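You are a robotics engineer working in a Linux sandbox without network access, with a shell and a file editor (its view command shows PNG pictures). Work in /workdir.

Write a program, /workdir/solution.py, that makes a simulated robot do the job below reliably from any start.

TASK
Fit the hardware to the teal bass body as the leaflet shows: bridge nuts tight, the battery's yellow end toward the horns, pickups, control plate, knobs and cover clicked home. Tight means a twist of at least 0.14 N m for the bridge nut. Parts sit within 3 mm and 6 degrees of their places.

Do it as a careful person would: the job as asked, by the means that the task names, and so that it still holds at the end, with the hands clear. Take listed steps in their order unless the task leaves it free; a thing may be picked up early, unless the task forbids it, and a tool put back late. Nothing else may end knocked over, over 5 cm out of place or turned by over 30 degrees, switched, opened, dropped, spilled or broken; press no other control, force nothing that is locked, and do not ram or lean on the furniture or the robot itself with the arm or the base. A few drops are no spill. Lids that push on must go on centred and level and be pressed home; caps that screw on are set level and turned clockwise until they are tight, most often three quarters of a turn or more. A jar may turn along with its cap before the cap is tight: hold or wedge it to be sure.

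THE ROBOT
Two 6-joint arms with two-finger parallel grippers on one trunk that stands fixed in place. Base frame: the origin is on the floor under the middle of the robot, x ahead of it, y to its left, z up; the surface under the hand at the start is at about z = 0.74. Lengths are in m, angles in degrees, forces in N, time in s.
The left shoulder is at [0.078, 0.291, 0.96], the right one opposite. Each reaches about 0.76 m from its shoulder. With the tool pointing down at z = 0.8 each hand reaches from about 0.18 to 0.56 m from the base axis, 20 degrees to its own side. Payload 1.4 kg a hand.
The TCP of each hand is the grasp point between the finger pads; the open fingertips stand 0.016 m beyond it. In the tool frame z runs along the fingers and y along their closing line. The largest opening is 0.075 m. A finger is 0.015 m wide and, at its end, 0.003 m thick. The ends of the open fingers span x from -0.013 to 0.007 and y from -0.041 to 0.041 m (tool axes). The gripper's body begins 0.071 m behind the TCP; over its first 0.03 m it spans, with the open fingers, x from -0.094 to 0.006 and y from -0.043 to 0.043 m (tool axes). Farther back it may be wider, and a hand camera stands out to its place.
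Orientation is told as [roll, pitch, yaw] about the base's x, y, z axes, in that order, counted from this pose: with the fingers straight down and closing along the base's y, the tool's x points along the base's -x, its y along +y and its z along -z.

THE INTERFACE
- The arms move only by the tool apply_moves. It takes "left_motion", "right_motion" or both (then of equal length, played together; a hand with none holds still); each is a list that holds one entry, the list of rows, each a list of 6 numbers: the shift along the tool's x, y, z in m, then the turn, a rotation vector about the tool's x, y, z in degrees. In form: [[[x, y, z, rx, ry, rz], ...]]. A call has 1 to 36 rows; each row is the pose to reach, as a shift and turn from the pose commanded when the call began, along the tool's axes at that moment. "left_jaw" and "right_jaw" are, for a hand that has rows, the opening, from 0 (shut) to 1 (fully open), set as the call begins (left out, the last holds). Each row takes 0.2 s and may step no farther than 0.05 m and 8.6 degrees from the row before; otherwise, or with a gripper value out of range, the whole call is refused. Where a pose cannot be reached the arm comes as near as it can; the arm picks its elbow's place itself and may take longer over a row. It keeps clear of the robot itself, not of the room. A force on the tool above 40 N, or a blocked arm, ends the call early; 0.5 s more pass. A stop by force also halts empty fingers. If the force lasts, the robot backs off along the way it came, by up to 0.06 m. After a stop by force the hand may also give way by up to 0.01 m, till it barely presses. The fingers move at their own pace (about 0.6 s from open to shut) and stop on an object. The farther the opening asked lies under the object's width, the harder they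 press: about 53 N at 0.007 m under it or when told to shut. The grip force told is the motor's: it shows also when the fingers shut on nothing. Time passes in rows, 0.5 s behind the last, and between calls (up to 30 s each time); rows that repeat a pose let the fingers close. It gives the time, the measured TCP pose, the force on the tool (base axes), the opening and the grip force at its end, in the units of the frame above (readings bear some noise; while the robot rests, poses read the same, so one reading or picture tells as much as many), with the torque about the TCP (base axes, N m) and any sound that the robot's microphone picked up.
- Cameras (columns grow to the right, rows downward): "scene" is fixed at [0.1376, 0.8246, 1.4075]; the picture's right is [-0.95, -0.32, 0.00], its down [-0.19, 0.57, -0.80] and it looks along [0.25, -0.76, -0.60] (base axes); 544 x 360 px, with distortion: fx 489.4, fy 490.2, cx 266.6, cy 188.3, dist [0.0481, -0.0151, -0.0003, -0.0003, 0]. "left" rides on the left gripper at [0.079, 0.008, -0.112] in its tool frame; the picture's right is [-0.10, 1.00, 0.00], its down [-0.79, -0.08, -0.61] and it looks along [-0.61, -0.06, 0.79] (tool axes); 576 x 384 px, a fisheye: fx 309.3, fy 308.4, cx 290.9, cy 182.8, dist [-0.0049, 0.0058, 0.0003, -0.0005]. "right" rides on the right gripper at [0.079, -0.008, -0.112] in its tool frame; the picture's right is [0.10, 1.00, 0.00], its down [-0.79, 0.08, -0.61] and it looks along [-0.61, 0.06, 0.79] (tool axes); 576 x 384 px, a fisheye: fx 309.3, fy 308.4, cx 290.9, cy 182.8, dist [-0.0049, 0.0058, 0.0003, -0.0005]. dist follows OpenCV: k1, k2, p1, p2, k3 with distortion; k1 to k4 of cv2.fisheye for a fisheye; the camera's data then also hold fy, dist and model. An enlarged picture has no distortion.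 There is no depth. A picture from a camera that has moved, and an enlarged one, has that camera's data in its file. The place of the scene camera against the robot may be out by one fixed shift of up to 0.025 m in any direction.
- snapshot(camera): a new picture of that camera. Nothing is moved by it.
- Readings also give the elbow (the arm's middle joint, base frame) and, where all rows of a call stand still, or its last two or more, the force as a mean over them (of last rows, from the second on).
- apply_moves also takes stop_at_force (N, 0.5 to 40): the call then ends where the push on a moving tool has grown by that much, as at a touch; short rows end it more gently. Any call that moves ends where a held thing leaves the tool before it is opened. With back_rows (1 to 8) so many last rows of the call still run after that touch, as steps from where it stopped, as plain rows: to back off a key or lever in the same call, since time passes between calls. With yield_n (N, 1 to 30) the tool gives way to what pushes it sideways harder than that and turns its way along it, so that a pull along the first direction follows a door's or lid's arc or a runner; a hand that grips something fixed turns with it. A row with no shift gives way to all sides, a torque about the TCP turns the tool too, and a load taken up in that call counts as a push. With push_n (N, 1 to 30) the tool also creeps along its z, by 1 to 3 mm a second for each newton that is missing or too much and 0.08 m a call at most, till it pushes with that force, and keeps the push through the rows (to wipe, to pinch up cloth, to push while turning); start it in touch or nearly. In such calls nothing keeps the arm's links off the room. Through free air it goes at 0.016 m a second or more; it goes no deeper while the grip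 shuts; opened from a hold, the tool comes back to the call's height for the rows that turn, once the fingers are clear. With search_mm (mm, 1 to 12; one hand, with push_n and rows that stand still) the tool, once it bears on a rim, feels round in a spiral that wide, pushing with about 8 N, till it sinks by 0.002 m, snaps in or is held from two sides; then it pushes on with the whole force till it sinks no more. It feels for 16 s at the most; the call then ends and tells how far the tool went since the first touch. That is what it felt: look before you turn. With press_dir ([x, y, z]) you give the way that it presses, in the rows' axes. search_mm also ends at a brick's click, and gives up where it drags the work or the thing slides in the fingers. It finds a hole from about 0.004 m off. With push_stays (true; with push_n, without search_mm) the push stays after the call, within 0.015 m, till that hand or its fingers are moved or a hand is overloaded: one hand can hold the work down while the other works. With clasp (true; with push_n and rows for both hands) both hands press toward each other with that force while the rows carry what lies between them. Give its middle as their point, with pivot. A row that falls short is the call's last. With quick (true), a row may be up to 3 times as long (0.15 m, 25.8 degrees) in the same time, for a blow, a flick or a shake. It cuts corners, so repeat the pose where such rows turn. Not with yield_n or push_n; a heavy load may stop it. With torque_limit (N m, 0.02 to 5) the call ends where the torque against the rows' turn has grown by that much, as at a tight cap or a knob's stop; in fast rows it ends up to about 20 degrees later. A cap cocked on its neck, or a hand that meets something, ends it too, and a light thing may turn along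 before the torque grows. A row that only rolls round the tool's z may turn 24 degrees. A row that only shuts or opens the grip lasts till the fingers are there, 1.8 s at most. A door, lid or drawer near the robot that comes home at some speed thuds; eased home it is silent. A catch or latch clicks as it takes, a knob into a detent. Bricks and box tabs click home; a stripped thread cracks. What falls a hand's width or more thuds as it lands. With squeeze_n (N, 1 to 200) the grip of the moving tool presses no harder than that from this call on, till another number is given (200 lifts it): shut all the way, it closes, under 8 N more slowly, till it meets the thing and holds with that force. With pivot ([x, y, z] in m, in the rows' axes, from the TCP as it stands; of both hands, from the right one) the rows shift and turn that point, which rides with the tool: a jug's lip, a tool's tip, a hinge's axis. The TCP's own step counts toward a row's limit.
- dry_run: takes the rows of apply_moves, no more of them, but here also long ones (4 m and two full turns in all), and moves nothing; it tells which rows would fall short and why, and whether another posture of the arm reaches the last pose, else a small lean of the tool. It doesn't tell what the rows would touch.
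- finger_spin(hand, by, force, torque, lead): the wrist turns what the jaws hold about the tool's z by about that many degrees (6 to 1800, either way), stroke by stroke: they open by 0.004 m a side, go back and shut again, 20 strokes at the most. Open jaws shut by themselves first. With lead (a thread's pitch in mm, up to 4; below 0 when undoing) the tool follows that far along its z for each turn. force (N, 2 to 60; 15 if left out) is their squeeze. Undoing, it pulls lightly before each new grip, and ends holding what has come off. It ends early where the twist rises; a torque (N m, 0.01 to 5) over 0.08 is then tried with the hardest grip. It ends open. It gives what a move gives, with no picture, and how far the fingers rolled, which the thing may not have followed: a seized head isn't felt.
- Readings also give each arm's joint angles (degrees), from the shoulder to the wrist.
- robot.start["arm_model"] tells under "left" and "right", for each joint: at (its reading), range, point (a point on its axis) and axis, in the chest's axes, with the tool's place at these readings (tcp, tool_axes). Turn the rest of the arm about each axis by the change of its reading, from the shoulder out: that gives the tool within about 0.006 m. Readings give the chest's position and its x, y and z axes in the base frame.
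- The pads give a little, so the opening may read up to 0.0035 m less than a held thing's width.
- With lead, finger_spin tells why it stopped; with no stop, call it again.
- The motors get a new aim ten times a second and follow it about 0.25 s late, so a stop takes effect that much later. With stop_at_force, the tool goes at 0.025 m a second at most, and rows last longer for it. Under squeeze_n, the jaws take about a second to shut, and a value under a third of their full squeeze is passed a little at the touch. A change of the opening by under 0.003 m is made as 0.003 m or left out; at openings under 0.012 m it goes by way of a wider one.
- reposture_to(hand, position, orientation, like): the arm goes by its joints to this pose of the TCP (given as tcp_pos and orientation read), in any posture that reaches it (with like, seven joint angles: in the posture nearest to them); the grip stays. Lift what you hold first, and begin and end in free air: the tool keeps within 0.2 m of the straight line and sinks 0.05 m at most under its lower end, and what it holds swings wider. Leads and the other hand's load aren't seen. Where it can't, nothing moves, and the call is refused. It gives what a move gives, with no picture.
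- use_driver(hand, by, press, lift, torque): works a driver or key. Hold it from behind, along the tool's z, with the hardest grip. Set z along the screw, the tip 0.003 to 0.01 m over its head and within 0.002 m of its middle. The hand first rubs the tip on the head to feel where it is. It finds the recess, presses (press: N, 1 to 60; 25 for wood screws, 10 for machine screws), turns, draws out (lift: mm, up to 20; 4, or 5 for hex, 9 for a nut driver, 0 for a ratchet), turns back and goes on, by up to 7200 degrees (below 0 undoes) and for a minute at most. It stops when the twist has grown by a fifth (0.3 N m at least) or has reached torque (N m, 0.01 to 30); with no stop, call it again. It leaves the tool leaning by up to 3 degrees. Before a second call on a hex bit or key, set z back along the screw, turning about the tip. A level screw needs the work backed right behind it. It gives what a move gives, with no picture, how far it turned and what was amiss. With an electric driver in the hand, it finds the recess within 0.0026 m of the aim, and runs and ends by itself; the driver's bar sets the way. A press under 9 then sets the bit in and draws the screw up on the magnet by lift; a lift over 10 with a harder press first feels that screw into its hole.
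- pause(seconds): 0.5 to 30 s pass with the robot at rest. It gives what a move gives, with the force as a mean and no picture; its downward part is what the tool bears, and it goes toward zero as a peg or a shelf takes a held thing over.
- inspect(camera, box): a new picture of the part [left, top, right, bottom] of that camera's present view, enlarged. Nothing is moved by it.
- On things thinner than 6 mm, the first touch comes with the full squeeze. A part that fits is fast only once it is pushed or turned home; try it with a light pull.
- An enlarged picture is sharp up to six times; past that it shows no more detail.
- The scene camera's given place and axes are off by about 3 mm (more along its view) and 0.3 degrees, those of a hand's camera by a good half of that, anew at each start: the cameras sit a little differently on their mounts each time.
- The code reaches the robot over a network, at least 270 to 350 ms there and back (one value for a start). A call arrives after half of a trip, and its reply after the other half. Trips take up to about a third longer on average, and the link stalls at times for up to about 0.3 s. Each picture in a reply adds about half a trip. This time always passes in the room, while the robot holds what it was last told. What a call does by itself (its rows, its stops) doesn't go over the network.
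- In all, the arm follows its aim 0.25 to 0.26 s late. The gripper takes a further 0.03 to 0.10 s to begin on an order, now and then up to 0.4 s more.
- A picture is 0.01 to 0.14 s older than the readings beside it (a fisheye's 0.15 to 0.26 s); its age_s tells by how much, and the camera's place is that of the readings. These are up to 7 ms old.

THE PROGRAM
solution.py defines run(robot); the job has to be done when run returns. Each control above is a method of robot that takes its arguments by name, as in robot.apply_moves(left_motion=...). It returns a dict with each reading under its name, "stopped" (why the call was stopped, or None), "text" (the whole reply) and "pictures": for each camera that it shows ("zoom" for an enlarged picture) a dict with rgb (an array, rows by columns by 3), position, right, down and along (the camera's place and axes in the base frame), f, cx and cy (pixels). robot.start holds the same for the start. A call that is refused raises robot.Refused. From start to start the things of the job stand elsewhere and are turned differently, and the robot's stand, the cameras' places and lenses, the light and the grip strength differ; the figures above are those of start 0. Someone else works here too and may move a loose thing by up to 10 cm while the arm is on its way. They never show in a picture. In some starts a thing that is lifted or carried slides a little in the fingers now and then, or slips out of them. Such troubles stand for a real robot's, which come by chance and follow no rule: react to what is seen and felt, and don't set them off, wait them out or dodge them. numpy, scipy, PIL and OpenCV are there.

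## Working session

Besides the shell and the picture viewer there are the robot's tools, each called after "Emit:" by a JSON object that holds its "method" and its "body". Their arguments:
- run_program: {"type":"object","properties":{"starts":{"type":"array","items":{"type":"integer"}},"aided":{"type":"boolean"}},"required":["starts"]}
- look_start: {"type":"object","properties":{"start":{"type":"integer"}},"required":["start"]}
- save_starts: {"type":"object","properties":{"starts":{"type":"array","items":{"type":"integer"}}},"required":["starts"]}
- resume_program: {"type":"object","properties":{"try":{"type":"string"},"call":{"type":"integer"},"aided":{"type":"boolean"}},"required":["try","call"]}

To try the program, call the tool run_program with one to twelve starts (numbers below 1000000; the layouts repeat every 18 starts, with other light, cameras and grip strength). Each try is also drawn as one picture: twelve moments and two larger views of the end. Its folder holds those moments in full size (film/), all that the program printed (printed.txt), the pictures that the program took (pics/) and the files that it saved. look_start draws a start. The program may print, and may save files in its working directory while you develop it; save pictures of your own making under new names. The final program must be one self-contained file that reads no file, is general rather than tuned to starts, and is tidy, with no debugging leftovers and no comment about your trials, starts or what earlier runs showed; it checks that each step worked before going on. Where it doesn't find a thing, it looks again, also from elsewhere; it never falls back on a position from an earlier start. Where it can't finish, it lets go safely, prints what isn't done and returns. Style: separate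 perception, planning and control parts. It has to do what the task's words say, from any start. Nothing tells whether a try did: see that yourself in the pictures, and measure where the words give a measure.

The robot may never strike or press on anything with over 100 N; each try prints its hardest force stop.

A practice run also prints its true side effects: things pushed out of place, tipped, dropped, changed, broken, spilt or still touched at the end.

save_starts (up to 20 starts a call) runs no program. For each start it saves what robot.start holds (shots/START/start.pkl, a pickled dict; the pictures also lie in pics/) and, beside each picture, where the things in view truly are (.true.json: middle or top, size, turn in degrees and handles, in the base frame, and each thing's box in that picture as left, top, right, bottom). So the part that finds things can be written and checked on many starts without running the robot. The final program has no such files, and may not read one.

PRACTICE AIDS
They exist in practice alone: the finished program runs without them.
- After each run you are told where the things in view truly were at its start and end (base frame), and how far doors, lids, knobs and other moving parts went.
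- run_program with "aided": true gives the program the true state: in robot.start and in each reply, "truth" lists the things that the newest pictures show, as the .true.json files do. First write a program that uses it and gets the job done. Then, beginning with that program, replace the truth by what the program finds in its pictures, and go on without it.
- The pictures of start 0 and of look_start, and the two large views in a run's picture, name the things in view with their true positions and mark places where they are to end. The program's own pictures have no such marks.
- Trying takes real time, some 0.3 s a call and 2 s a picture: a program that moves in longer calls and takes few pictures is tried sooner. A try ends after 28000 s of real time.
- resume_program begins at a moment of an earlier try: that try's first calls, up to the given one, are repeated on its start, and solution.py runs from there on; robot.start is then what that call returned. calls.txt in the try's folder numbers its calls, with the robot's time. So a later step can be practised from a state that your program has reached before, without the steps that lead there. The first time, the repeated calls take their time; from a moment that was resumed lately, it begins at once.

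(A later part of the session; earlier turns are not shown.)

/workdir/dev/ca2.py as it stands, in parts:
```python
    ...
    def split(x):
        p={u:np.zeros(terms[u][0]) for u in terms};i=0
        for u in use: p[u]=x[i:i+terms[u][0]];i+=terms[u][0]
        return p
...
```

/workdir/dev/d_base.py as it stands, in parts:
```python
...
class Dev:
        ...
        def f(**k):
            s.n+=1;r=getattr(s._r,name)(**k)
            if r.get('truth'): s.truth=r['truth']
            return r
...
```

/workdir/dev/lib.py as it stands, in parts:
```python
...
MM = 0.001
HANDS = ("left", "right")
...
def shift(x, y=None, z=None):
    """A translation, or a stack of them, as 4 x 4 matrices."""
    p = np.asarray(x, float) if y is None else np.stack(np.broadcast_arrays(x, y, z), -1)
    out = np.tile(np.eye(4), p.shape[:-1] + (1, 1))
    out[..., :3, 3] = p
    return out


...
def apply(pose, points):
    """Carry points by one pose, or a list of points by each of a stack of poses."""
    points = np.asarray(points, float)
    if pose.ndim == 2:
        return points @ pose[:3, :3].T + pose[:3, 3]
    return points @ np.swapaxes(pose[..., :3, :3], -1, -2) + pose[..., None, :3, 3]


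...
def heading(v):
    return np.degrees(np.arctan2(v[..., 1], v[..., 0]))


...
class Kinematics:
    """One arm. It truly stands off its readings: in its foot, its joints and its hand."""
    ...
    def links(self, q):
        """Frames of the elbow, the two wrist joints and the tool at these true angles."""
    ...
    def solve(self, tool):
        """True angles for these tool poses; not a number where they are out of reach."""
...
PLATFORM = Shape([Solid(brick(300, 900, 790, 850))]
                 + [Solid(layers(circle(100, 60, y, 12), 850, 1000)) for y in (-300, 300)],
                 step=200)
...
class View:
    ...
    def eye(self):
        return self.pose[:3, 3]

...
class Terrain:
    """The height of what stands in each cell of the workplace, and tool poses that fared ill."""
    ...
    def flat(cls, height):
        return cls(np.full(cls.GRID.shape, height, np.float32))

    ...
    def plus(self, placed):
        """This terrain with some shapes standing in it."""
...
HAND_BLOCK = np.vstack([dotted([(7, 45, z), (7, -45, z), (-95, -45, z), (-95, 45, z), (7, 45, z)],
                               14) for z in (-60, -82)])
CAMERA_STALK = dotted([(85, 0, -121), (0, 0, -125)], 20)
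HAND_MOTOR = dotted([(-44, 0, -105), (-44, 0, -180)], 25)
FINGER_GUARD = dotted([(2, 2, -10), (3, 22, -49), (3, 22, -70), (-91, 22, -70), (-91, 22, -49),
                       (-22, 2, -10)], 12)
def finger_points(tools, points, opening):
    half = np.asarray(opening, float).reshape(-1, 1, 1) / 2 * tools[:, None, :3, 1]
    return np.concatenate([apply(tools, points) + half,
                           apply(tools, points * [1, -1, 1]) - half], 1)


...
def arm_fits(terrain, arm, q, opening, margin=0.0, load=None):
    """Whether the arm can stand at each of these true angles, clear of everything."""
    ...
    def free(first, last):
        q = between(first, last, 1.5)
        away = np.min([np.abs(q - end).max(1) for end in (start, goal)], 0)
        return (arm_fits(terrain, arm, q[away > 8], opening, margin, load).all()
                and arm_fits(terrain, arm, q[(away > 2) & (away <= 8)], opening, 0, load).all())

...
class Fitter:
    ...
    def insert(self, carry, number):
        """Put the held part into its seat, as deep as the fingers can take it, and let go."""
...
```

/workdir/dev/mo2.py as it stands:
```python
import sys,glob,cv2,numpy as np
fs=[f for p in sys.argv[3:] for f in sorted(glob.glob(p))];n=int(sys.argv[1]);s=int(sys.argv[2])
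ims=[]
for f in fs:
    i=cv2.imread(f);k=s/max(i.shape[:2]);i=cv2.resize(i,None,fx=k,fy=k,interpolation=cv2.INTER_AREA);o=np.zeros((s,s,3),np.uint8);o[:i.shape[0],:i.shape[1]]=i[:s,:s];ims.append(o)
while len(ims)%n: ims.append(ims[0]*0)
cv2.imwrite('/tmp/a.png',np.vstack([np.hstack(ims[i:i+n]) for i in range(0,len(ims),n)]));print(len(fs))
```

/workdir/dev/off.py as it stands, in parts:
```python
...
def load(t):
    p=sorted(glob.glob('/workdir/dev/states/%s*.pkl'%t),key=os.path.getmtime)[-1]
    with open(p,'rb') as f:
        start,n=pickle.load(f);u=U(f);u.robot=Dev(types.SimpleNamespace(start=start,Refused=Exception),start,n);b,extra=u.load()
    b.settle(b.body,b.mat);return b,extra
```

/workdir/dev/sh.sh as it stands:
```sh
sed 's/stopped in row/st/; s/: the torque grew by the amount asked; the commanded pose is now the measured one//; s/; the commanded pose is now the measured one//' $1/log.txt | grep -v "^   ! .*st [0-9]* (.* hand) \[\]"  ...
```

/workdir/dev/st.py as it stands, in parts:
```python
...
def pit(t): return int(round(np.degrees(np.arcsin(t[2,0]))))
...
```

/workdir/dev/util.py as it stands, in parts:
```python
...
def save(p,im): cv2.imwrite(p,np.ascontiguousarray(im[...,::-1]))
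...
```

```bash
cd /workdir/dev && export OMP_NUM_THREADS=1 && cat > kd1.py <<'EOF'
import sys;sys.path.insert(0,'/workdir/dev')
from st import *
import re,collections
out,model,chest=pickle.load(open('/workdir/runs/043_start7/probe.pkl','rb'))
KS={h:Kinematics({'arm_model':model,'chest position':chest},h) for h in HANDS}
ground=Terrain.flat(.74).plus([(PLATFORM,np.eye(4))])
C=[];free=[];why=collections.Counter()
for hand,poses,text,op,d in out:
    m=re.search(r"\(row (\d+): ([^;]*); short by ([\d.]+) m and ([\d.]+)",text)
    if not m:
        why['free' if 'every' in text else text[:60]]+=1
        if 'every' in text: free+=[(hand,T,op) for T in poses[5::4]]+[(hand,poses[-1],op)]
        continue
    k=int(m[1])-1;why[m[2]+str(k<6)]+=1
    if k<6 or 'meet' not in m[2]: continue
    C.append((hand,shift(-d*float(m[3]))@poses[k],op,d,float(m[3]),float(m[4]),poses[k]))
    free+=[(hand,T,op) for T in poses[5:max(k-3,5):4]]
if 'kd1' in sys.argv[0]:
  print(why,len(C),len(free))
  n=0
  for hand,T,op,d,s,deg,Tk in C:
    K=KS[hand];q=K.solve(Tk);ok=arm_fits(ground,K,q[None],op)[0]
    if not ok: continue
    n+=1
    q=K.solve(T);el,wr,pa,_=K.links(q)
    def cd(P):
        P=np.atleast_2d(P);r=np.linalg.norm(P[:,:2]-K.base[:2],axis=1);k=r.argmin();return '%3d@%4d'%(r[k]*1e3,P[k,2]*1e3)
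    if n<70: print(hand[0],(T[:3,3]*1e3).round(),pit(T),int(heading(T[:3,0])),d.round(1),s,deg,'q',q.round(),'cam',cd(apply(T,CAMERA_STALK[:1])),'blk',cd(apply(T,HAND_BLOCK)),'mot',cd(apply(T,HAND_MOTOR)),'j5',cd(apply(pa,np.array([(-0.065, 0, 0)]))),'wr',cd(wr[:3,3]))
  print(n,KS['left'].base)
EOF
python3 kd1.py | cut -c1-200
```

```text
Counter({"the arm would meet the robot's bodyFalse": 522, 'free': 177, "the arm would meet the robot's bodyTrue": 1}) 522 4299
l [189. 306. 822.] 12 -102 [-0.8 -0.6 -0.1] 0.004 0.0 q [-19.  11. 140.  52.  90.  56.] cam 166@ 951 blk 110@ 893 mot 187@ 909 j5 271@ 940 wr 240@1034
l [185. 330. 832.] 28 144 [-0.4 -0.9  0.3] 0.004 0.0 q [ 14.  13. 140.  51. 106. -20.] cam 106@ 977 blk 113@ 883 mot 191@ 903 j5 274@ 931 wr 244@1025
l [183. 143. 824.] 37 -172 [-0.7  0.7  0.2] 0.006 0.0 q [ 22.  29. 127.  52.  61.  27.] cam 178@ 969 blk 169@ 866 mot 247@ 879 j5 328@ 897 wr 304@ 992
l [185. 295. 791.] 35 -121 [-0.6  0.7 -0.3] 0.006 0.0 q [-17.  36. 129.  54.  84.  33.] cam 159@ 933 blk 129@ 853 mot 210@ 847 j5 299@ 853 wr 295@ 951
l [166. 399. 879.] 21 157 [-0.8 -0.5 -0.3] 0.004 0.0 q [-11.  -6. 141.  57. 109. -33.] cam 115@1021 blk 105@ 930 mot 179@ 960 j5 254@1003 wr 207@1089
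l [182. 198. 872.] -10 -117 [-0.6  0.8 -0. ] 0.005 0.0 q [ 33.  -9. 138.  64.  98.  98.] cam 227@ 975 blk 123@ 946 mot 176@ 981 j5 253@1025 wr 206@1112
l [177.  98. 849.] 19 -176 [-0.5  0.9  0.2] 0.005 0.0 q [ 42.  17. 122.  53.  75.  44.] cam 215@ 990 blk 200@ 906 mot 273@ 933 j5 349@ 976 wr 302@1063
l [187. 383. 865.] 16 85 [-0.9 -0.5 -0. ] 0.006 0.0 q [  2. -10. 148.  58. 106. -88.] cam 208@1000 blk  91@ 910 mot 148@ 950 j5 226@ 990 wr 183@1078
l [184. 370. 869.] 17 -135 [-0.8 -0.5 -0.2] 0.003 0.0 q [-43.   4. 133.  59.  79.   1.] cam  92@1007 blk 146@ 921 mot 210@ 954 j5 290@ 992 wr 249@1082
l [154. 370. 877.] -3 -27 [-0.7 -0.7 -0.3] 0.005 0.0 q [-56. -30. 150.  66.  92.  97.] cam 184@ 993 blk  66@ 943 mot 116@ 983 j5 188@1037 wr 131@1117
l [183. 421. 820.] 6 142 [-0.6 -0.8 -0.2] 0.003 0.0 q [-30.   7. 140.  46.  91. -67.] cam 200@ 946 blk 140@ 887 mot 206@ 918 j5 283@ 963 wr 235@1050
l [180. 267. 824.] 25 160 [-1.   0.2 -0.2] 0.005 0.0 q [  0.  23. 133.  56.  74. -18.] cam 110@ 958 blk 144@ 878 mot 210@ 891 j5 296@ 909 wr 278@1006
l [179. 192. 876.] -29 81 [-0.9  0.4 -0.3] 0.006 0.0 q [ 38. -50. 160.  42.  74. -53.] cam 110@ 937 blk  85@ 931 mot  97@1049 j5 161@1068 wr  68@1102
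l [185. 265. 824.] 34 149 [-0.8  0.6 -0.1] 0.005 0.0 q [ 12.  31. 125.  62.  83. -16.] cam 139@ 966 blk 158@ 880 mot 227@ 881 j5 316@ 889 wr 310@ 988
l [185. 298. 848.] -19 -140 [-0.9 -0.3  0.4] 0.004 0.0 q [ 13. -27. 155.  47. 111.  54.] cam 103@ 931 blk  76@ 928 mot 133@1029 j5 199@1022 wr 128@1090
l [203. 356. 809.] 8 -141 [-1.   0.  -0.2] 0.005 0.0 q [-34.   6. 144.  37.  80.   4.] cam  82@ 939 blk 147@ 863 mot 206@ 905 j5 278@ 957 wr 222@1039
l [186. 109. 843.] 9 134 [-0.5  0.8  0.1] 0.005 0.0 q [ 45.  17. 122.  50.  75.   0.] cam 158@ 970 blk 224@ 888 mot 283@ 935 j5 356@ 984 wr 303@1067
l [244. 198. 905.] -30 -167 [-0.9  0.4 -0.3] 0.004 0.0 q [ 13. -42. 156.  28.  75.  22.] cam  85@ 954 blk 140@ 944 mot 128@1063 j5 187@1093 wr  90@1111
l [188. 389. 900.] 36 -38 [-0.6 -0.8 -0.1] 0.005 0.0 q [-97. -26. 160.  52.  48.  50.] cam 109@1039 blk  74@ 934 mot 112@ 978 j5 177@ 988 wr 121@1069
l [186. 427. 794.] 42 135 [-0.6 -0.8 -0.2] 0.005 0.0 q [-15.  42. 122.  57. 112. -44.] cam 219@ 936 blk 162@ 852 mot 236@ 838 j5 321@ 839 wr 320@ 937
l [208. 396. 890.] -29 -109 [-0.7 -0.7  0.3] 0.005 0.0 q [-33. -44. 155.  39.  98.  32.] cam  83@ 952 blk 109@ 949 mot 117@1066 j5 180@1086 wr  87@1118
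l [176. 446. 871.] 44 129 [-0.8 -0.6 -0.3] 0.005 0.0 q [-12.  18. 135.  59. 123. -50.] cam 198@1016 blk 145@ 922 mot 205@ 915 j5 285@ 925 wr 267@1022
l [160. 314. 925.] -20 124 [-0.8 -0.6  0.1] 0.004 0.0 q [-20. -30. 139.  79.  68. -80.] cam 139@1007 blk  61@ 986 mot 124@1036 j5 194@1083 wr 139@1165
l [182. 243. 831.] 26 155 [-0.9 -0.3  0.3] 0.004 0.0 q [  9.  23. 130.  58.  73. -15.] cam 116@ 966 blk 154@ 880 mot 220@ 897 j5 305@ 914 wr 287@1011
l [147. 339. 890.] 9 -94 [-0.8 -0.5 -0.3] 0.005 0.0 q [-46. -22. 145.  66.  87.  39.] cam  93@1022 blk  64@ 953 mot 138@ 987 j5 212@1037 wr 160@1120
l [139. 283. 918.] 18 -140 [-0.9  0.5 -0.1] 0.005 0.0 q [ -4. -12. 137.  77.  91.  33.] cam  89@1056 blk  72@ 985 mot 150@1001 j5 234@1034 wr 201@1127
l [212. 327. 849.] -33 171 [-1.  -0.1 -0.1] 0.005 0.0 q [-37. -27. 158.  38.  54. -48.] cam  86@ 899 blk  95@ 922 mot 136@1017 j5 202@1017 wr 124@1078
l [187. 255. 832.] 6 130 [-0.7  0.5  0.6] 0.003 0.0 q [ 13.   8. 138.  52.  75. -38.] cam 121@ 951 blk 126@ 905 mot 201@ 924 j5 280@ 960 wr 242@1050
l [198. 254. 803.] 2 -159 [-1.   0.1  0.3] 0.004 0.0 q [  1.  -4. 155.  28.  80.  21.] cam  77@ 926 blk 114@ 876 mot 175@ 978 j5 241@ 966 wr 174@1039
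l [185. 304. 852.] -22 -133 [-1.   0.   0.1] 0.005 0.0 q [ 13. -26. 154.  50. 114.  61.] cam 114@ 930 blk  76@ 931 mot 135@1032 j5 201@1022 wr 133@1093
l [181. 104. 851.] -24 154 [-0.5  0.9  0. ] 0.003 0.0 q [ 42. -19. 157.  12.  71.  16.] cam 100@ 916 blk 171@ 897 mot 173@1016 j5 236@1038 wr 143@1069
l [164. 351. 875.] 9 145 [-0.9 -0.3 -0.2] 0.006 0.0 q [ -8. -14. 144.  60.  93. -42.] cam 111@1007 blk  84@ 938 mot 159@ 971 j5 233@1021 wr 181@1105
l [175. 317. 907.] -44 -126 [-0.8 -0.6 -0.1] 0.004 0.0 q [ 36. -25. 147.  78. 133. 103.] cam 127@ 932 blk  60@ 967 mot 116@1010 j5 184@1032 wr 147@1123
l [145. 239. 924.] 5 -148 [-0.1  1.  -0. ] 0.004 0.0 q [  8. -32. 142.  71.  83.  40.] cam  92@1051 blk  60@1001 mot 128@1023 j5 193@1083 wr 129@1158
l [181. 262. 849.] 41 -173 [-0.9  0.5  0.1] 0.003 0.0 q [ 14.  31. 122.  70.  91.  15.] cam 151@ 993 blk 157@ 906 mot 228@ 897 j5 318@ 898 wr 320@ 996
l [224. 372. 850.] -38 178 [-0.6 -0.7 -0.3] 0.005 0.0 q [-46. -29. 160.  29.  56. -45.] cam  98@ 891 blk 111@ 915 mot 138@1016 j5 203@1028 wr 117@1075
l [139. 276. 938.] 10 123 [-1. -0. -0.] 0.003 0.0 q [ 18. -16. 133.  82.  81. -38.] cam  90@1065 blk  74@1009 mot 150@1028 j5 231@1064 wr 194@1156
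l [174. 334. 876.] 22 102 [-0.8 -0.4 -0.5] 0.005 0.0 q [ 24. -12. 148.  60. 105. -51.] cam 131@1019 blk  76@ 936 mot 142@ 957 j5 220@ 996 wr 177@1085
l [182. 339. 851.] 8 144 [-1.   0.1  0.1] 0.004 0.0 q [  3. -13. 149.  48.  98. -32.] cam  93@ 982 blk  93@ 908 mot 164@ 949 j5 233@1005 wr 173@1083
l [137. 413. 893.] -1 -21 [-0.6 -0.8 -0.2] 0.003 0.0 q [-76. -51. 155.  60.  88.  82.] cam 152@1008 blk  67@ 959 mot  83@1066 j5 149@1071 wr  66@1124
l [153. 333. 875.] 15 -70 [-1.   0.  -0.1] 0.006 0.0 q [-53. -14. 147.  64.  83.  54.] cam 130@1012 blk  65@ 941 mot 136@ 963 j5 216@1002 wr 175@1092
l [185. 326. 812.] 36 146 [-1.  -0.1 -0.1] 0.005 0.0 q [ -0.  34. 125.  61.  92. -27.] cam 158@ 953 blk 143@ 873 mot 222@ 865 j5 311@ 870 wr 310@ 968
l [159. 308. 935.] 15 -60 [-1.  -0.2 -0.2] 0.004 0.0 q [-47. -22. 139.  83.  81.  69.] cam 154@1069 blk  63@ 998 mot 121@1021 j5 203@1056 wr 166@1148
l [188. 327. 825.] -5 101 [-0.9  0.  -0.4] 0.003 0.0 q [ -2.   5. 142.  55.  82. -84.] cam 202@ 928 blk 113@ 897 mot 175@ 924 j5 258@ 956 wr 226@1049
l [144. 295. 927.] 31 111 [-1.  -0.3  0.1] 0.004 0.0 q [ 41.  -7. 137.  79. 102. -23.] cam  82@1074 blk  69@ 983 mot 149@ 994 j5 235@1015 wr 214@1111
l [192. 345. 840.] -24 151 [-0.6 -0.7  0.3] 0.004 0.0 q [-24. -42. 164.  39.  74. -49.] cam  96@ 915 blk  74@ 907 mot 104@1021 j5 170@1030 wr  84@1078
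l [157. 244. 876.] -4 114 [-1.   0.1 -0.2] 0.005 0.0 q [ 24. -16. 144.  61.  76. -43.] cam  98@ 986 blk  87@ 945 mot 158@ 979 j5 230@1029 wr 176@1111
l [193. 461. 885.] -19 -104 [-0.3 -0.9 -0.1] 0.004 0.0 q [-61. -23. 146.  35.  81.  14.] cam  90@ 967 blk 162@ 947 mot 178@1064 j5 243@1076 wr 155@1120
l [171. 256. 892.] 6 44 [-1.   0.1 -0.1] 0.004 0.0 q [ 52. -34. 150.  67.  96. -84.] cam 165@1021 blk  65@ 948 mot 112@ 991 j5 179@1049 wr 118@1126
l [188. 192. 827.] -47 103 [-0.5  0.8  0. ] 0.004 0.0 q [   5.   18.  139.   58.   42. -104.] cam 172@ 830 blk 124@ 872 mot 192@ 916 j5 263@ 912 wr 252@1010
l [185. 298. 857.] -39 121 [-0.4 -0.3 -0.9] 0.003 0.0 q [ -31.  -12.  149.   62.   53. -102.] cam 156@ 894 blk  80@ 906 mot 139@ 963 j5 211@ 987 wr 175@1078
l [185. 416. 866.] -3 -36 [-0.8 -0.6  0.2] 0.003 0.0 q [-55. -28. 152.  48.  93.  88.] cam 193@ 981 blk 111@ 942 mot 141@1046 j5 208@1042 wr 132@1106
l [187. 178. 819.] -7 94 [-0.6  0.7  0.3] 0.003 0.0 q [ 36.  12. 135.  48.  70. -54.] cam 169@ 918 blk 153@ 890 mot 228@ 919 j5 304@ 959 wr 260@1047
l [206. 411. 879.] -47 -163 [-0.4 -0.9 -0. ] 0.005 0.0 q [-68. -34. 158.  35.  45. -49.] cam  98@ 896 blk 108@ 935 mot 131@1030 j5 194@1044 wr 107@1090
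l [208. 195. 830.] -10 171 [-0.5  0.8  0. ] 0.005 0.0 q [ 25. -12. 152.  28.  83.  16.] cam  83@ 932 blk 145@ 900 mot 182@1011 j5 248@1012 wr 169@1070
l [187. 341. 862.] -11 102 [-1.  -0.1 -0.1] 0.004 0.0 q [-13. -10. 142.  63.  79. -93.] cam 202@ 960 blk 105@ 936 mot 160@ 970 j5 239@1010 wr 196@1099
l [189. 396. 841.] 29 104 [-0.6 -0.8  0.2] 0.004 0.0 q [  1.  10. 143.  51. 112. -65.] cam 197@ 984 blk 121@ 887 mot 178@ 908 j5 259@ 933 wr 231@1027
l [207. 278. 769.] -6 -163 [-1.   0.2 -0. ] 0.003 0.0 q [ 12.   6. 155.  18. 101.  29.] cam  89@ 879 blk 122@ 855 mot 183@ 950 j5 248@ 937 wr 182@1010
l [148. 230. 884.] -17 41 [-0.9  0.3 -0. ] 0.004 0.0 q [  35.  -34.  149.   69.   73. -104.] cam 176@ 974 blk  66@ 954 mot 111@ 997 j5 179@1050 wr 120@1129
l [166. 247. 896.] 14 -80 [-0.8  0.6 -0. ] 0.004 0.0 q [-15. -24. 148.  70.  77.  81.] cam 172@1031 blk  64@ 947 mot 118@ 983 j5 195@1025 wr 150@1113
l [184. 390. 856.] 34 167 [-0.6 -0.7 -0.3] 0.004 0.0 q [  4.  17. 138.  54. 125.  -8.] cam 104@ 989 blk 120@ 883 mot 198@ 906 j5 276@ 918 wr 256@1015
l [228. 299. 814.] 1 -159 [-0.9 -0.4 -0. ] 0.003 0.0 q [-12.   0. 147.  32.  80.   9.] cam  83@ 934 blk 150@ 865 mot 205@ 990 j5 270@ 977 wr 204@1051
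l [182. 303. 874.] -7 73 [-1.   0.1  0.1] 0.003 0.0 q [  9. -37. 153.  62.  83. -96.] cam 175@ 983 blk  68@ 958 mot 109@1058 j5 174@1046 wr 107@1118
l [163. 363. 873.] 16 -27 [-0.5 -0.9 -0.2] 0.004 0.0 q [-72. -15. 149.  63.  77.  76.] cam 174@1009 blk  75@ 927 mot 130@ 958 j5 209@ 996 wr 168@1086
l [186. 310. 822.] 19 -174 [-0.9 -0.3 -0.3] 0.004 0.0 q [-10.  12. 139.  49.  85.  -4.] cam  85@ 963 blk 139@ 880 mot 202@ 906 j5 283@ 943 wr 246@1034
l [184. 291. 872.] 1 84 [-1.  -0.3 -0.1] 0.006 0.0 q [ 25. -30. 151.  58.  91. -71.] cam 150@ 994 blk  78@ 953 mot 129@1051 j5 194@1038 wr 129@1111
l [182. 136. 797.] 17 144 [-0.6  0.8  0.2] 0.005 0.0 q [ 44.  26. 125.  45.  81.   8.] cam 154@ 936 blk 203@ 851 mot 270@ 884 j5 349@ 925 wr 306@1014
l [186. 222. 862.] 36 -156 [-1.   0.1  0.1] 0.004 0.0 q [  1.  18. 131.  62.  69.  21.] cam 136@1009 blk 130@ 909 mot 211@ 920 j5 295@ 935 wr 278@1032
l [159. 287. 880.] 1 128 [-1.  -0.1 -0.1] 0.003 0.0 q [  3.  -9. 141.  67.  76. -51.] cam 117@ 992 blk  82@ 953 mot 160@ 976 j5 239@1012 wr 201@1103
182 [0.06 0.3  0.96]
```

```bash
cd /workdir/dev && export OMP_NUM_THREADS=1 && cat > kd2.py <<'EOF'
from kd1 import *
import kc1
rows=[(h,T,op) for h,T,op,*_ in C]+[('left',c[0],c[1]) for c in kc1.C]
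nc=len(rows);rows+=free[::3]+[('left',f[0],f[1]) for f in kc1.free]
Ts=np.array([r[1] for r in rows]);ops=np.array([r[2] for r in rows]);con=np.arange(len(rows))<nc;side=np.array([1 if r[0]=='left' else -1 for r in rows])
Q=np.array([KS[r[0]].solve(r[1]) for r in rows]);L=[np.array(x) for x in zip(*[KS[r[0]].links(q) for r,q in zip(rows,Q)])]
def bd(P):
    d=np.maximum(np.array([-.15,-.45,.79])-P,P-np.array([.15,.45,.85]))
    return (np.linalg.norm(np.maximum(d,0),axis=-1)+np.minimum(d.max(-1),0))*1e3
def cd(P,R,top):
    r=np.hypot(P[...,0]-.06,np.abs(P[...,1])-.3)*1e3-R;z=P[...,2]*1e3-top
    return np.hypot(np.maximum(r,0),np.maximum(z,0))+np.minimum(np.maximum(r,z),0)
def line(*cs): return np.vstack([np.linspace(a,b,7) for a,b in zip(cs,cs[1:])])*MM
def parts(p):
    R,top,tx,ty,tz,cx,cy,cz,bz,by=p[:10]
    F=finger_points(Ts,FINGER_GUARD,ops)
    tip=finger_points(Ts,line((2,2,-10),(tx,ty,tz),(-tx,ty,tz),(-22,2,-10)),ops)
    cam=apply(Ts,np.array([[cx,0,cz]])*MM)+(side*cy*MM)[:,None,None]*Ts[:,None,:3,1]
    blk=apply(Ts,line((7,by,bz),(7,-by,bz),(-95,-by,bz),(-95,by,bz),(7,by,bz)))
    return F,tip,cam,blk,apply(Ts,HAND_MOTOR),L[1][:,None,:3,3]
names='F tip cam blk mot wr'.split()
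def dists(p):
    ps=parts(p);m=p[10:16]
    return np.array([bd(P).min(1)-k for P,k in zip(ps,m)]+[cd(P,*p[:2]).min(1)-k for P,k in zip(ps,m)])
def res(p):
    d=dists(p).min(0);return np.where(con,d,np.minimum(d,0))
if 'kd2' in sys.argv[0]:
  rng=np.random.default_rng(0);best=None
  for it in range(4):
    p0=np.array([50,1000,5,2,14,91,8,-121,-82,43,19,19,29,15,40,40.])+rng.normal(0,1.5,16)
    r=least_squares(lambda p:np.r_[res(p),.03*(p-p0)],p0,loss='cauchy',f_scale=3,max_nfev=30)
    e=res(r.x);print(round(r.cost),r.x.round(0),np.percentile(np.abs(e[con]),[50,75,90,97]))
    if best is None or r.cost<best.cost: best=r
  e=res(best.x);w=dists(best.x).argmin(0)
  for k in range(12):
    x=e[con&(w==k)];f=e[~con&(w==k)]
    if len(x): print(names[k%6],'col' if k>5 else 'box',len(x),np.percentile(x,[0,10,50,90,100]).round(1),'free',f.min(initial=0).round(1))
  for i in np.flatnonzero((e>5)): print(e[i].round(),names[w[i]%6],w[i]>5,ops[i],con[i],(Ts[i,:3,3]*1e3).round(),'pitch',pit(Ts[i]),'yaw',int(heading(Ts[i,:3,0])),Q[i].round())
  np.save('/tmp/kd.npy',best.x)
EOF
python3 kd2.py | cut -c1-200 | head -90
```

```text
205 89
2238 [  50.  979.    8.    6.   15.   92.    8. -120.  -75.   61.   17.   12.   26.   -3.   44.   39.] [ 1.52  3.4   5.88 12.46]
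2241 [  50.  979.    8.    6.   14.   92.    8. -120.  -75.   51.   17.   13.   26.    5.   44.   40.] [ 1.52  3.48  5.86 12.44]
2258 [  50.  979.   -3.    2.   11.   92.    8. -120.  -73.   54.   17.   19.   26.    3.   44.   43.] [ 1.62  3.18  5.81 12.87]
2238 [  50.  979.    8.    6.   14.   92.    8. -120.  -73.   55.   17.   13.   26.    3.   44.   39.] [ 1.51  3.47  5.78 12.54]
F box 233 [-11.7  -3.3   0.1   2.9   7.5] free -15.7
tip box 171 [-16.3  -2.8   0.2   3.2  20.4] free -20.1
cam box 69 [-6.4 -2.1  0.6  3.  16.6] free -5.9
blk box 32 [-6.2 -4.5 -0.6  1.9  3. ] free -2.8
F col 78 [-6.3 -4.3  1.2  4.9 25.5] free -2.7
tip col 16 [-15.7 -14.3  -3.3   3.4   5.3] free -11.9
cam col 75 [-17.2  -8.4  -0.2   6.2  22.7] free -24.2
blk col 51 [-10.7  -4.5   0.5   6.4   9.4] free -19.3
mot col 2 [0. 0. 0. 0. 0.] free 0.0
9.0 tip False 0.0304 True [172. 336. 884.] pitch 15 yaw 169 [ -0.  -7. 139.  62. 100. -10.]
6.0 blk True 0.0304 True [166. 217. 912.] pitch -11 yaw -147 [ 18. -52. 151.  58.  85.  49.]
17.0 cam False 0.0304 True [212. 327. 849.] pitch -33 yaw 171 [-37. -27. 158.  38.  54. -48.]
5.0 tip True 0.0304 True [113. 232. 892.] pitch 35 yaw 126 [ 33.  14. 132.  74.  76. -17.]
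10.0 cam False 0.0304 True [224. 372. 850.] pitch -38 yaw 178 [-46. -29. 160.  29.  56. -45.]
7.0 blk True 0.0304 True [137. 413. 893.] pitch -1 yaw -21 [-76. -51. 155.  60.  88.  82.]
7.0 F True 0.0304 True [159. 308. 935.] pitch 15 yaw -60 [-47. -22. 139.  83.  81.  69.]
5.0 tip False 0.0304 True [157. 244. 876.] pitch -4 yaw 114 [ 24. -16. 144.  61.  76. -43.]
14.0 cam False 0.0304 True [206. 411. 879.] pitch -47 yaw -163 [-68. -34. 158.  35.  45. -49.]
7.0 cam True 0.0304 True [220. 377. 940.] pitch -24 yaw -145 [-19. -34. 138.  54. 101.  14.]
9.0 cam True 0.0304 True [230. 326. 909.] pitch -10 yaw 172 [  3. -22. 138.  53. 101.  -4.]
6.0 blk True 0.0304 True [166. 247. 896.] pitch 14 yaw -80 [-15. -24. 148.  70.  77.  81.]
5.0 F True 0.0304 True [158. 362. 908.] pitch -4 yaw 96 [-15. -34. 144.  74.  87. -99.]
20.0 tip False 0.0304 True [170. 331. 900.] pitch 13 yaw -164 [  2.  -5. 135.  69. 107.  18.]
6.0 cam True 0.0304 True [174. 397. 906.] pitch -4 yaw -135 [-63. -13. 136.  61.  65. -20.]
14.0 cam False 0.0304 True [224. 399. 859.] pitch -41 yaw -179 [-46. -39. 164.  24.  64. -37.]
7.0 blk True 0.0304 True [184. 364. 888.] pitch 10 yaw -52 [-69. -48. 159.  56.  70.  62.]
19.0 tip False 0.0304 True [125. 396. 900.] pitch 15 yaw -113 [-67.  -7. 135.  67.  82.  -0.]
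14.0 cam True 0.0304 True [235. 293. 927.] pitch -12 yaw -157 [-15. -26. 138.  55.  74.   8.]
5.0 F False 0.0304 True [189. 178. 862.] pitch -6 yaw 26 [  49.  -33.  156.   45.   81. -103.]
6.0 blk True 0.0304 True [133. 372. 888.] pitch -10 yaw -42 [-53. -29. 147.  70. 100.  86.]
23.0 cam True 0.0304 True [134. 175. 908.] pitch 1 yaw 113 [ 75. -14. 135.  62. 106.   8.]
6.0 cam True 0.0304 True [259. 261. 888.] pitch -27 yaw 169 [ 33. -19. 145.  38. 123.  24.]
12.0 tip False 0.0304 True [127. 195. 898.] pitch 30 yaw 174 [ 15.   1. 140.  66.  62.  10.]
5.0 cam True 0.0304 True [239. 389. 879.] pitch -21 yaw -130 [-29. -24. 147.  36.  92.  20.]
9.0 blk True 0.0304 True [108. 193. 889.] pitch 1 yaw -149 [ 43. -33. 149.  65.  89.  73.]
13.0 cam True 0.0295 True [ 209. -285.  891.] pitch 4 yaw 177 [ -0. -11. 136.  58.  85.   2.]
13.0 tip False 0.0295 True [ 161. -331.  892.] pitch 21 yaw 166 [-18.  -2. 135.  68.  88.  -5.]
7.0 F True 0.0295 True [ 135. -379.  917.] pitch -10 yaw -112 [ -38.  -35.  142.   79.   81. -106.]
14.0 F True 0.0295 True [ 138. -217.  917.] pitch 33 yaw 162 [ -5.  -5. 141.  71.  61.  13.]
5.0 F True 0.0295 True [ 170. -331.  933.] pitch -10 yaw -86 [ -12.  -50.  144.   77.   78. -103.]
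12.0 tip False 0.0295 True [ 162. -199.  897.] pitch 8 yaw -99 [ 73. -13. 140.  58. 112.  -8.]
7.0 F True 0.0295 True [ 134. -236.  892.] pitch 2 yaw -90 [ 54. -27. 146.  64.  89. -35.]
6.0 cam True 0.0295 True [ 169. -119.  887.] pitch -33 yaw -134 [ 69. -29. 150.  31. 108.  21.]
6.0 blk True 0.0295 True [ 144. -200.  903.] pitch -33 yaw 158 [ 75. -43. 150.  67. 124.  92.]
26.0 F True 0.0295 True [ 152. -329.  930.] pitch -2 yaw 164 [-40. -26. 138.  74.  71. -25.]
5.0 F False 0.0295 True [ 190. -330.  858.] pitch -3 yaw 75 [-33. -42. 160.  50.  89.  71.]
7.0 blk True 0.0295 True [ 167. -204.  894.] pitch -24 yaw -62 [ 39. -64. 159.  54.  74. -69.]
11.0 cam True 0.0295 True [ 155. -438.  925.] pitch -14 yaw 128 [-39. -24. 137.  57. 110.  13.]
20.0 tip False 0.0295 True [ 170. -327.  903.] pitch 24 yaw 114 [-53.  -8. 141.  67.  68.  13.]
7.0 blk True 0.0295 True [ 182. -277.  883.] pitch -31 yaw 109 [ 35. -37. 152.  66. 122. 104.]
7.0 F False 0.0245 True [ 292. -107.  780.] pitch 17 yaw 27 [ 72.  43. 103.  14. 109. -87.]
```

```bash
cd /workdir/dev && export OMP_NUM_THREADS=1 && cat > kd3.py <<'EOF'
from kd2 import *
p=np.load('/tmp/kd.npy');F,tip,cam,blk,mot,wr=parts(p)
box=np.min([bd(F).min(1)-19,bd(cam).min(1)-29,bd(tip).min(1)-14],0)
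cc=con&(box>2);print(cc.sum(),(~con).sum())
for top in (1000,1040,1200):
  for Rf,Rc in ((50,50),(55,55),(55,60),(60,60),(60,65),(65,70)):
    d=np.min([cd(F,Rf,top).min(1)-19,cd(cam,Rc,top).min(1)-29,cd(mot,Rf,top).min(1)-44],0)
    print(top,Rf,Rc,'missed >0,>4,>8:',[(d[cc]>k).sum() for k in (0,4,8)],'free refused',((d<0)&~con&(box>0)).sum())
EOF
python3 kd3.py; cat pl3.py
```

```text
205 89
248 1522
1000 50 50 missed >0,>4,>8: [np.int64(113), np.int64(62), np.int64(44)] free refused 33
1000 55 55 missed >0,>4,>8: [np.int64(55), np.int64(42), np.int64(37)] free refused 59
1000 55 60 missed >0,>4,>8: [np.int64(55), np.int64(42), np.int64(35)] free refused 78
1000 60 60 missed >0,>4,>8: [np.int64(43), np.int64(37), np.int64(31)] free refused 101
1000 60 65 missed >0,>4,>8: [np.int64(42), np.int64(35), np.int64(29)] free refused 124
1000 65 70 missed >0,>4,>8: [np.int64(36), np.int64(29), np.int64(21)] free refused 174
1040 50 50 missed >0,>4,>8: [np.int64(85), np.int64(49), np.int64(37)] free refused 84
1040 55 55 missed >0,>4,>8: [np.int64(43), np.int64(34), np.int64(32)] free refused 119
1040 55 60 missed >0,>4,>8: [np.int64(43), np.int64(34), np.int64(30)] free refused 141
1040 60 60 missed >0,>4,>8: [np.int64(34), np.int64(32), np.int64(27)] free refused 164
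1040 60 65 missed >0,>4,>8: [np.int64(33), np.int64(29), np.int64(26)] free refused 198
1040 65 70 missed >0,>4,>8: [np.int64(29), np.int64(24), np.int64(20)] free refused 259
1200 50 50 missed >0,>4,>8: [np.int64(78), np.int64(46), np.int64(34)] free refused 105
1200 55 55 missed >0,>4,>8: [np.int64(40), np.int64(33), np.int64(32)] free refused 151
1200 55 60 missed >0,>4,>8: [np.int64(40), np.int64(33), np.int64(30)] free refused 177
1200 60 60 missed >0,>4,>8: [np.int64(33), np.int64(32), np.int64(27)] free refused 199
1200 60 65 missed >0,>4,>8: [np.int64(32), np.int64(29), np.int64(26)] free refused 235
1200 65 70 missed >0,>4,>8: [np.int64(29), np.int64(24), np.int64(20)] free refused 303
import sys;sys.path.insert(0,'/workdir/dev')
from st import *
from multiprocessing import Pool
INV={}
for f in glob.glob('/workdir/runs/0[3-9]*_start*/log.txt'):
    s=int(f.split('_start')[1].split('/')[0])
    for l in open(f):
        if l.startswith('CHECKPOINT inventory') and s>35: INV[s%18]=l.split()[-1]
class FakeRobot:
    Refused=Exception
    def __init__(s,start): s.start=start
def bench_of(s):
    T=truth_of(s)
    if s in INV: b=state(INV[s])
    else:
        b=Bench(FakeRobot(start_of(s)));t=[t for t in T if t['name']=='bass body'][0]
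        body=shift(*t['centre'][:2],BODY_TOP)@turn(Z,t['yaw'])@shift(.0016,.0029,0);b.brink=guess_mat(body)[0,3]-.198;b.settle(body,guess_mat(body))
    vars(b).setdefault('shunned',[])
    if any(t['name']=='bass body' for t in T):
        t=[t for t in T if t['name']=='bass body'][0]
        fix=b.body@shift(-.0016,-.0029,-.0095)@inverse(shift(*t['centre'][:2],.7825)@turn(Z,t['yaw']))
    for t in T+EXTRA.get(s,[]):
        k=TRUE_NAMES.get(t['name'])
        if k:
            c=apply(fix,t['centre'])
            if b.missing(k)>0 and not any(p.kind is k and np.linalg.norm(p.centre-c)<.015 for p in b.loose):
                b.loose.append(Part(k,grounded(k,fix@shift(t['centre'])@turn(Z,t['yaw'])@turn(X if k in(PLATE,KNOB,NUT) else Y,t['tilt'])@shift(-k.middle))))
    return b
EXTRA={7:[dict(name='string saddle',centre=[.168,.158,.747],yaw=90,tilt=90)]}
def job(s):
    b=bench_of(s);f=Fitter(b);out=[];T0=time.time();J=Job.__new__(Job);J.bench=b
    for k in LEAFLET_ORDER:
        for _ in k.seats:
            n=J.next_seat(k);seat=b.body@k.seat(n)
            ps=[p for p in b.loose if p.kind is k]
            if not ps: b.fitted.append(Part(k,seat,number=n));out.append(k.name+' absent');continue
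            p=min(ps,key=lambda p:angle(p.pose[:3,2],Z));line='%s%s T%d:'%(k.name[:9],(p.centre[:2]*1e3).round().astype(int),angle(p.pose[:3,2],Z));t0=time.time();bad=False
            for i in range(6):
                c=f.plan(p,seat)
                if not c: line+=' NONE';bad=True;break
                if isinstance(c,Drag): line+=' %sDRAG%.1f %s p%d y%d,'%(c.hand[0],c.risk,(c.move*1e3).round(),pit(c.pick),heading(c.pick[:3,0]));p.pose=shift(c.move)@p.pose;bad=True;continue
                line+=' %s%s%.0f/%.1f w%.0f %d>%d'%(c.hand[0],'R'*c.rough,c.cost,c.risk,c.width*1e3,pit(c.pick),pit(c.place));bad|=c.rough or c.risk>4
                if c.rest is None: break
                p.pose=c.rest;line+=' %s,'%('B' if p.hull[:,2].min()>.785 else 'M')
            b.loose.remove(p);b.fitted.append(Part(k,seat,number=n))
            if i>1 or bad: out.append(line+' (%.0fs)'%(time.time()-t0))
    return '%d%s %.0fs: '%(s,'*'*(s in INV),time.time()-T0)+'\n     '.join(out)
if 'pl3' in sys.argv[0]:
    for s in map(int,sys.argv[1:]): print(job(s),flush=True)
```

```bash
cd /workdir && sh dev/sh.sh runs/041_start62 | sed -n '/== slim/,/== bridge/p' | head -50; sh dev/sh.sh runs/041_start48 | sed -n '/== wide/,/== bridge nut/p' | grep -v "aim off" | head -90
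```

```text
== slim pickup 0
  study [199|365] slim pickup (273 -503 762) T89 s0.81 n 3 sup 0.78 col 1.00 sure 2.0
  plan [199|367] right  c15.0 r1.7 w32 o43 23>-64 rest (345 -7 837)
  sight (0.1 0.0 2.5) 0.3 deg sup 0.88
  held (-0.5 0.1 0.1 0.1 0.3 -0.2) 0.67 w31.1
  held (1.1 -1.3 1.5 -0.0 -2.1 0.0) 0.72 w31.1
  plan [215|387] right  c6.7 r1.5 w20 o31 -53>37 rest (313 -347 752)
  sight (-5.3 -0.6 0.1) 0.3 deg sup 0.85
   ! [223|395] st 7 (right hand): the force on the tool passed its limit  []
  TROUBLE [225|396] the slim pickup is not in the fingers as it should be
Trying again: the slim pickup is not in the fingers as it should be.
== slim pickup 0
  TROUBLE [246|417] the slim pickup is not where it was
Trying again: the slim pickup is not where it was.
== slim pickup 0
  exam pale (250 -10 760) 78 []
  exam pale (273 -18 800) 53 ['slim pickup (285 -20 802) T89 s0.83']
find 131 missing {} exams 25 [261|454] ['slim pickup (285 -20 802) T89 s0.83']
  study [271|467] slim pickup (284 -20 802) T90 s0.83 n 3 sup 0.80 col 1.00 sure 0.8
  plan [271|468] left  c12.1 r1.4 w32 o43 30>-56 rest (401 3 837)
  sight (-0.7 -1.6 0.9) 0.1 deg sup 0.86
  held (-0.5 -1.9 0.5 -0.2 1.8 -0.2) 0.81 w31.1
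  held (-0.0 0.9 -0.0 0.1 0.7 0.0) 0.52 w31.1
  plan [288|487] left  c4.8 r2.1 w20 o31 -60>30 
  sight (-3.0 -1.5 1.5) 0.3 deg sup 0.73
  held (0.7 -0.6 0.4 0.5 -1.1 -0.2) 0.54 w19.2
   aim off (2.7 1.4 8.6 0.3 -0.9 0.1) held (-1.9 -0.9 1.9 -0.2 0.7 0.0) 0.81 seat (-1.6 -0.2 1.0) 0.81 
   aim off (-0.2 0.1 5.5 0.1 -0.1 -0.2) held (-0.4 0.1 0.1 -0.1 0.2 0.1) 0.81 seat (-1.5 -0.4 1.0) 0.77 
   aim off (-0.4 -0.3 -18.6 0.4 1.4 -0.3) held (0.1 -0.0 -0.2 -0.1 -0.0 0.1) 0.80 seat (-0.1 -0.1 -0.1) 0.75 
   bear 10 (-0.8 0.5 -1.9) 0.5 deg F (-0 2 10)
   bear 18 (-1.6 2.9 -5.4) 1.3 deg F (2 -2 17)
   ! [314|522] st 10 (left hand): the arm was blocked (hand on something  []
   bear 26 (2.9 0.7 0.8) 1.5 deg F (-0 -0 0)
  measure [320|528] 1.1 [([0.396, -0.15, 0.789], 0)]
   bear 10 (0.1 0.1 0.6) 0.7 deg F (1 -0 11)
   ! [332|539]  ['heard: snap']
   bear 18 (0.3 -1.4 -1.2) 0.5 deg F (-0 0 18)
  measure [336|543] 0.2 [([0.396, -0.15, 0.788], 0)]
CHECKPOINT slim pickup call 337 t 730.4
== bridge 0
== wide pickup 0
  study [142|386] wide pickup (381 -244 768) T0 s0.55 n 2 sup 0.51 col 0.87 sure 2.4
  plan [142|387] right  c2.6 r1.4 w36 o47 -22>-22 
  sight (2.0 -0.7 -0.0) 1.8 deg sup 0.54
  held (0.5 -0.7 0.2 -0.2 1.1 0.3) 0.42 w35.4
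  TROUBLE [322|578] the wide pickup does not enter its seat
  held (-0.3 -0.1 1.5 -0.1 0.0 0.0) 0.38 w35.4
Trying again: the wide pickup does not enter its seat.
== wide pickup 0
  study [342|599] wide pickup (384 -244 768) T0 s0.55 n 2 sup 0.47 col 0.84 sure 2.4
  plan [342|601] right  c6.8 r1.5 w36 o47 -15>-15 
  sight (0.3 1.2 -0.2) 1.0 deg sup 0.57
  held (-0.9 -0.9 -0.2 -0.2 -0.2 0.3) 0.40 w35.4
  TROUBLE [522|768] the wide pickup does not enter its seat
  held (0.0 -0.0 0.8 -0.2 -0.5 0.1) 0.38 w35.4
Trying again: the wide pickup does not enter its seat.
== wide pickup 0
  study [544|789] wide pickup (384 -243 768) T0 s0.55 n 2 sup 0.55 col 0.81 sure 2.4
  plan [544|790] right  c7.8 r1.4 w36 o47 -29>-30 
  sight (3.0 1.0 -0.6) 0.8 deg sup 0.64
  held (-0.7 -0.4 -1.2 0.3 -0.5 0.4) 0.43 w35.4
  TROUBLE [723|978] the wide pickup does not enter its seat
  held (-0.5 0.2 0.6 -0.0 -0.1 0.0) 0.40 w35.4
Trying again: the wide pickup does not enter its seat.
== wide pickup 0
  study [743|1001] wide pickup (384 -242 768) T0 s0.55 n 2 sup 0.46 col 0.74 sure 2.4
  plan [743|1002] right  c11.4 r1.5 w36 o47 -15>-15 
  sight (0.4 1.2 0.3) 0.5 deg sup 0.57
  held (0.2 -0.9 -0.3 -0.0 0.1 -0.0) 0.39 w35.4
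  TROUBLE [916|1197] the wide pickup does not enter its seat
  held (-0.1 0.3 -1.1 -0.5 -0.0 -0.1) 0.39 w35.4
Trying again: the wide pickup does not enter its seat.
== wide pickup 0
  study [937|1221] wide pickup (382 -242 769) T0 s0.55 n 2 sup 0.53 col 0.77 sure 2.4
  plan [937|1224] right  c12.0 r0.6 w36 o47 1>0 rest (379 -59 792)
  sight (0.8 1.2 -0.7) 0.7 deg sup 0.54
  held (-0.8 -1.0 -1.0 -0.4 -0.3 -0.0) 0.43 w35.4
  held (1.3 -0.4 0.4 -0.4 -0.6 -0.2) 0.43 w35.4
  plan [952|1243] left  c8.0 r1.8 w36 o47 -7>-8 
  sight (1.6 -2.5 -0.9) 2.1 deg sup 0.44
  held (0.4 -0.5 -0.4 0.0 0.2 0.1) 0.39 w35.4
  TROUBLE [1136|1439] the wide pickup does not enter its seat
  held (0.7 -0.1 -1.2 0.1 -1.5 -0.1) 0.43 w35.4
Trying again: the wide pickup does not enter its seat.
== wide pickup 0
  TROUBLE [1162|1468] the wide pickup is not where it was
Trying again: the wide pickup is not where it was.
== wide pickup 0
  exam pale (389 -68 800) 107 ['wide pickup (386 -77 808) T0 s0.83']
find 133 missing {} exams 29 [1176|1484] ['wide pickup (386 -77 808) T0 s0.83']
  study [1182|1490] wide pickup (386 -77 808) T0 s0.83 n 2 sup 0.68 col 0.95 sure 2.4
  plan [1182|1492] left  c12.4 r0.8 w36 o47 -15>-15 rest (337 355 752)
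  sight (0.8 -1.5 0.3) 0.6 deg sup 0.83
  held (0.7 -0.4 -0.9 0.2 0.2 0.0) 0.82 w35.4
  held (-0.8 -0.5 0.5 0.2 0.1 -0.1) 0.84 w35.4
  plan [1201|1508] left  c8.2 r1.3 w36 o47 7>7 
  sight (-1.2 -0.2 -0.3) 0.2 deg sup 0.85
  held (0.3 -0.9 -0.6 0.2 -0.4 0.3) 0.87 w35.4
   bear 10 (1.2 -0.8 -1.5) 0.4 deg F (-0 -0 10)
   ! [1224|1526]  ['heard: snap']
   bear 18 (1.1 -0.3 -3.9) 0.4 deg F (-0 -0 16)
  measure [1230|1531] -0.2 [([0.446, 0.08, 0.788], 0)]
CHECKPOINT wide pickup call 1231 t 2221.7
== slim pickup 0
  study [1241|1543] slim pickup (332 -327 762) T90 s0.62 n 3 sup 0.63 col 1.00 sure 2.8
  plan [1241|1545] right  c13.7 r1.9 w32 o43 -52>38 rest (393 -45 837)
  sight (1.7 0.1 0.1) 0.6 deg sup 0.77
  held (-0.7 -0.6 -0.3 -0.5 0.6 -0.7) 0.52 w31.3
  held (0.6 0.4 0.3 0.5 -1.3 0.5) 0.72 w31.3
  plan [1258|1563] left  c5.2 r2.3 w20 o31 60>-30 
   ! [1260|1564]  ['right hand out of reach, approached as far as the arm can: row 2 (row 2: joint 4 at its end (1 is at the shoulder); short by 0.006 m and 0.0 degrees)']
   ! [1261|1565]  ['right hand out of reach, approached as far as the arm can: row 1 (row 1: joint 4 at its end (1 is at the shoulder); short by 0.008 m and 0.0 degrees)']
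   ! [1262|1565]  ['right hand out of reach, approached as far as the arm can: row 1 (row 1: joint 4 at its end (1 is at the shoulder); short by 0.009 m and 0.0 degrees)']
  sight (0.7 -0.5 1.6) 0.2 deg sup 0.56
  held (1.4 -1.3 0.7 -0.3 -0.1 0.1) 0.78 w19.0
  measure [1290|1589] 1.5 [([0.446, 0.0, 0.789], 0)]
   bear 10 (-2.0 -0.2 -1.0) 0.5 deg F (-1 1 10)
   ! [1299|1596]  ['heard: snap']
   bear 18 (-2.7 -0.3 -3.5) 0.9 deg F (-0 1 19)
  measure [1303|1600] -0.7 [([0.446, 0.0, 0.788], 0)]
CHECKPOINT slim pickup call 1304 t 2366.7
== bridge 0
  study [1314|1610] bridge (632 351 758) T0 s0.79 n 3 sup 0.76 col 1.00 sure 9.0
  plan [1314|1611] left  c13.2 r2.5 w48 o59 -38>-38 rest (424 354 752)
  sight (0.2 -2.7 0.2) 0.3 deg sup 0.74
  held (-0.1 -0.6 -0.3 0.2 -0.1 -0.1) 0.77 w47.6
  held (1.1 0.4 -0.1 0.0 0.1 0.0) 0.75 w47.6
  plan [1331|1622] left  c11.5 r1.3 w48 o59 -7>-8 rest (424 354 752)
  sight (-3.4 -0.2 -0.6) 0.2 deg sup 0.84
  held (0.2 -0.0 -1.5 0.0 -0.1 0.1) 0.77 w47.9
```

```bash
cd /workdir && sed -n 214,228p runs/041_start62/calls.txt; ls runs/041_start62 | grep -E "o_0(3[0-9]|4[0-5])"; ls runs/041_start62/pics | awk -F_ '$1>205 && $1<260' | grep png | sort -n | tr '\n' ' '
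```

```text
214 487.1 s apply_moves
215 488.9 s apply_moves
216 491.8 s apply_moves
217 493.0 s apply_moves
218 497.7 s apply_moves
219 498.1 s inspect
220 500.3 s apply_moves
221 502.1 s apply_moves
222 503.8 s apply_moves
223 505.9 s apply_moves
224 508.4 s apply_moves
225 510.0 s apply_moves
226 511.5 s apply_moves
227 513.1 s apply_moves
228 514.5 s apply_moves
o_030_aim.png
o_031_meas.png
o_032_meas.png
o_033_study.png
o_034_sight.png
o_035_held.png
o_036_held.png
o_037_sight.png
o_038_trouble.png
o_039_trouble.png
o_040_ex.png
o_041_ex.png
o_042_study.png
o_043_sight.png
o_044_held.png
o_045_held.png
206_zoom.png 212_zoom.png 225_zoom.png 228_zoom.png 229_right.png 232_zoom.png 233_right.png 235_zoom.png 236_right.png 239_zoom.png 246_zoom.png 248_zoom.png 258_zoom.png 
```

```bash
cd /workdir && python3 dev/mo2.py 3 420 runs/041_start62/o_036_held.png runs/041_start62/o_037_sight.png runs/041_start62/pics/225_zoom.png runs/041_start62/pics/228_zoom.png runs/041_start62/o_043_sight.png runs/041_start62/o_045_held.png; ls runs/041_start62/pics | grep png | sort -n | sed -n 55,70p | tr '\n' ' '
```

```text
6
160_zoom.png 164_zoom.png 166_zoom.png 170_zoom.png 171_right.png 174_zoom.png 175_right.png 177_zoom.png 178_right.png 181_zoom.png 189_zoom.png 191_zoom.png 195_zoom.png 199_zoom.png 206_zoom.png 212_zoom.png 
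```

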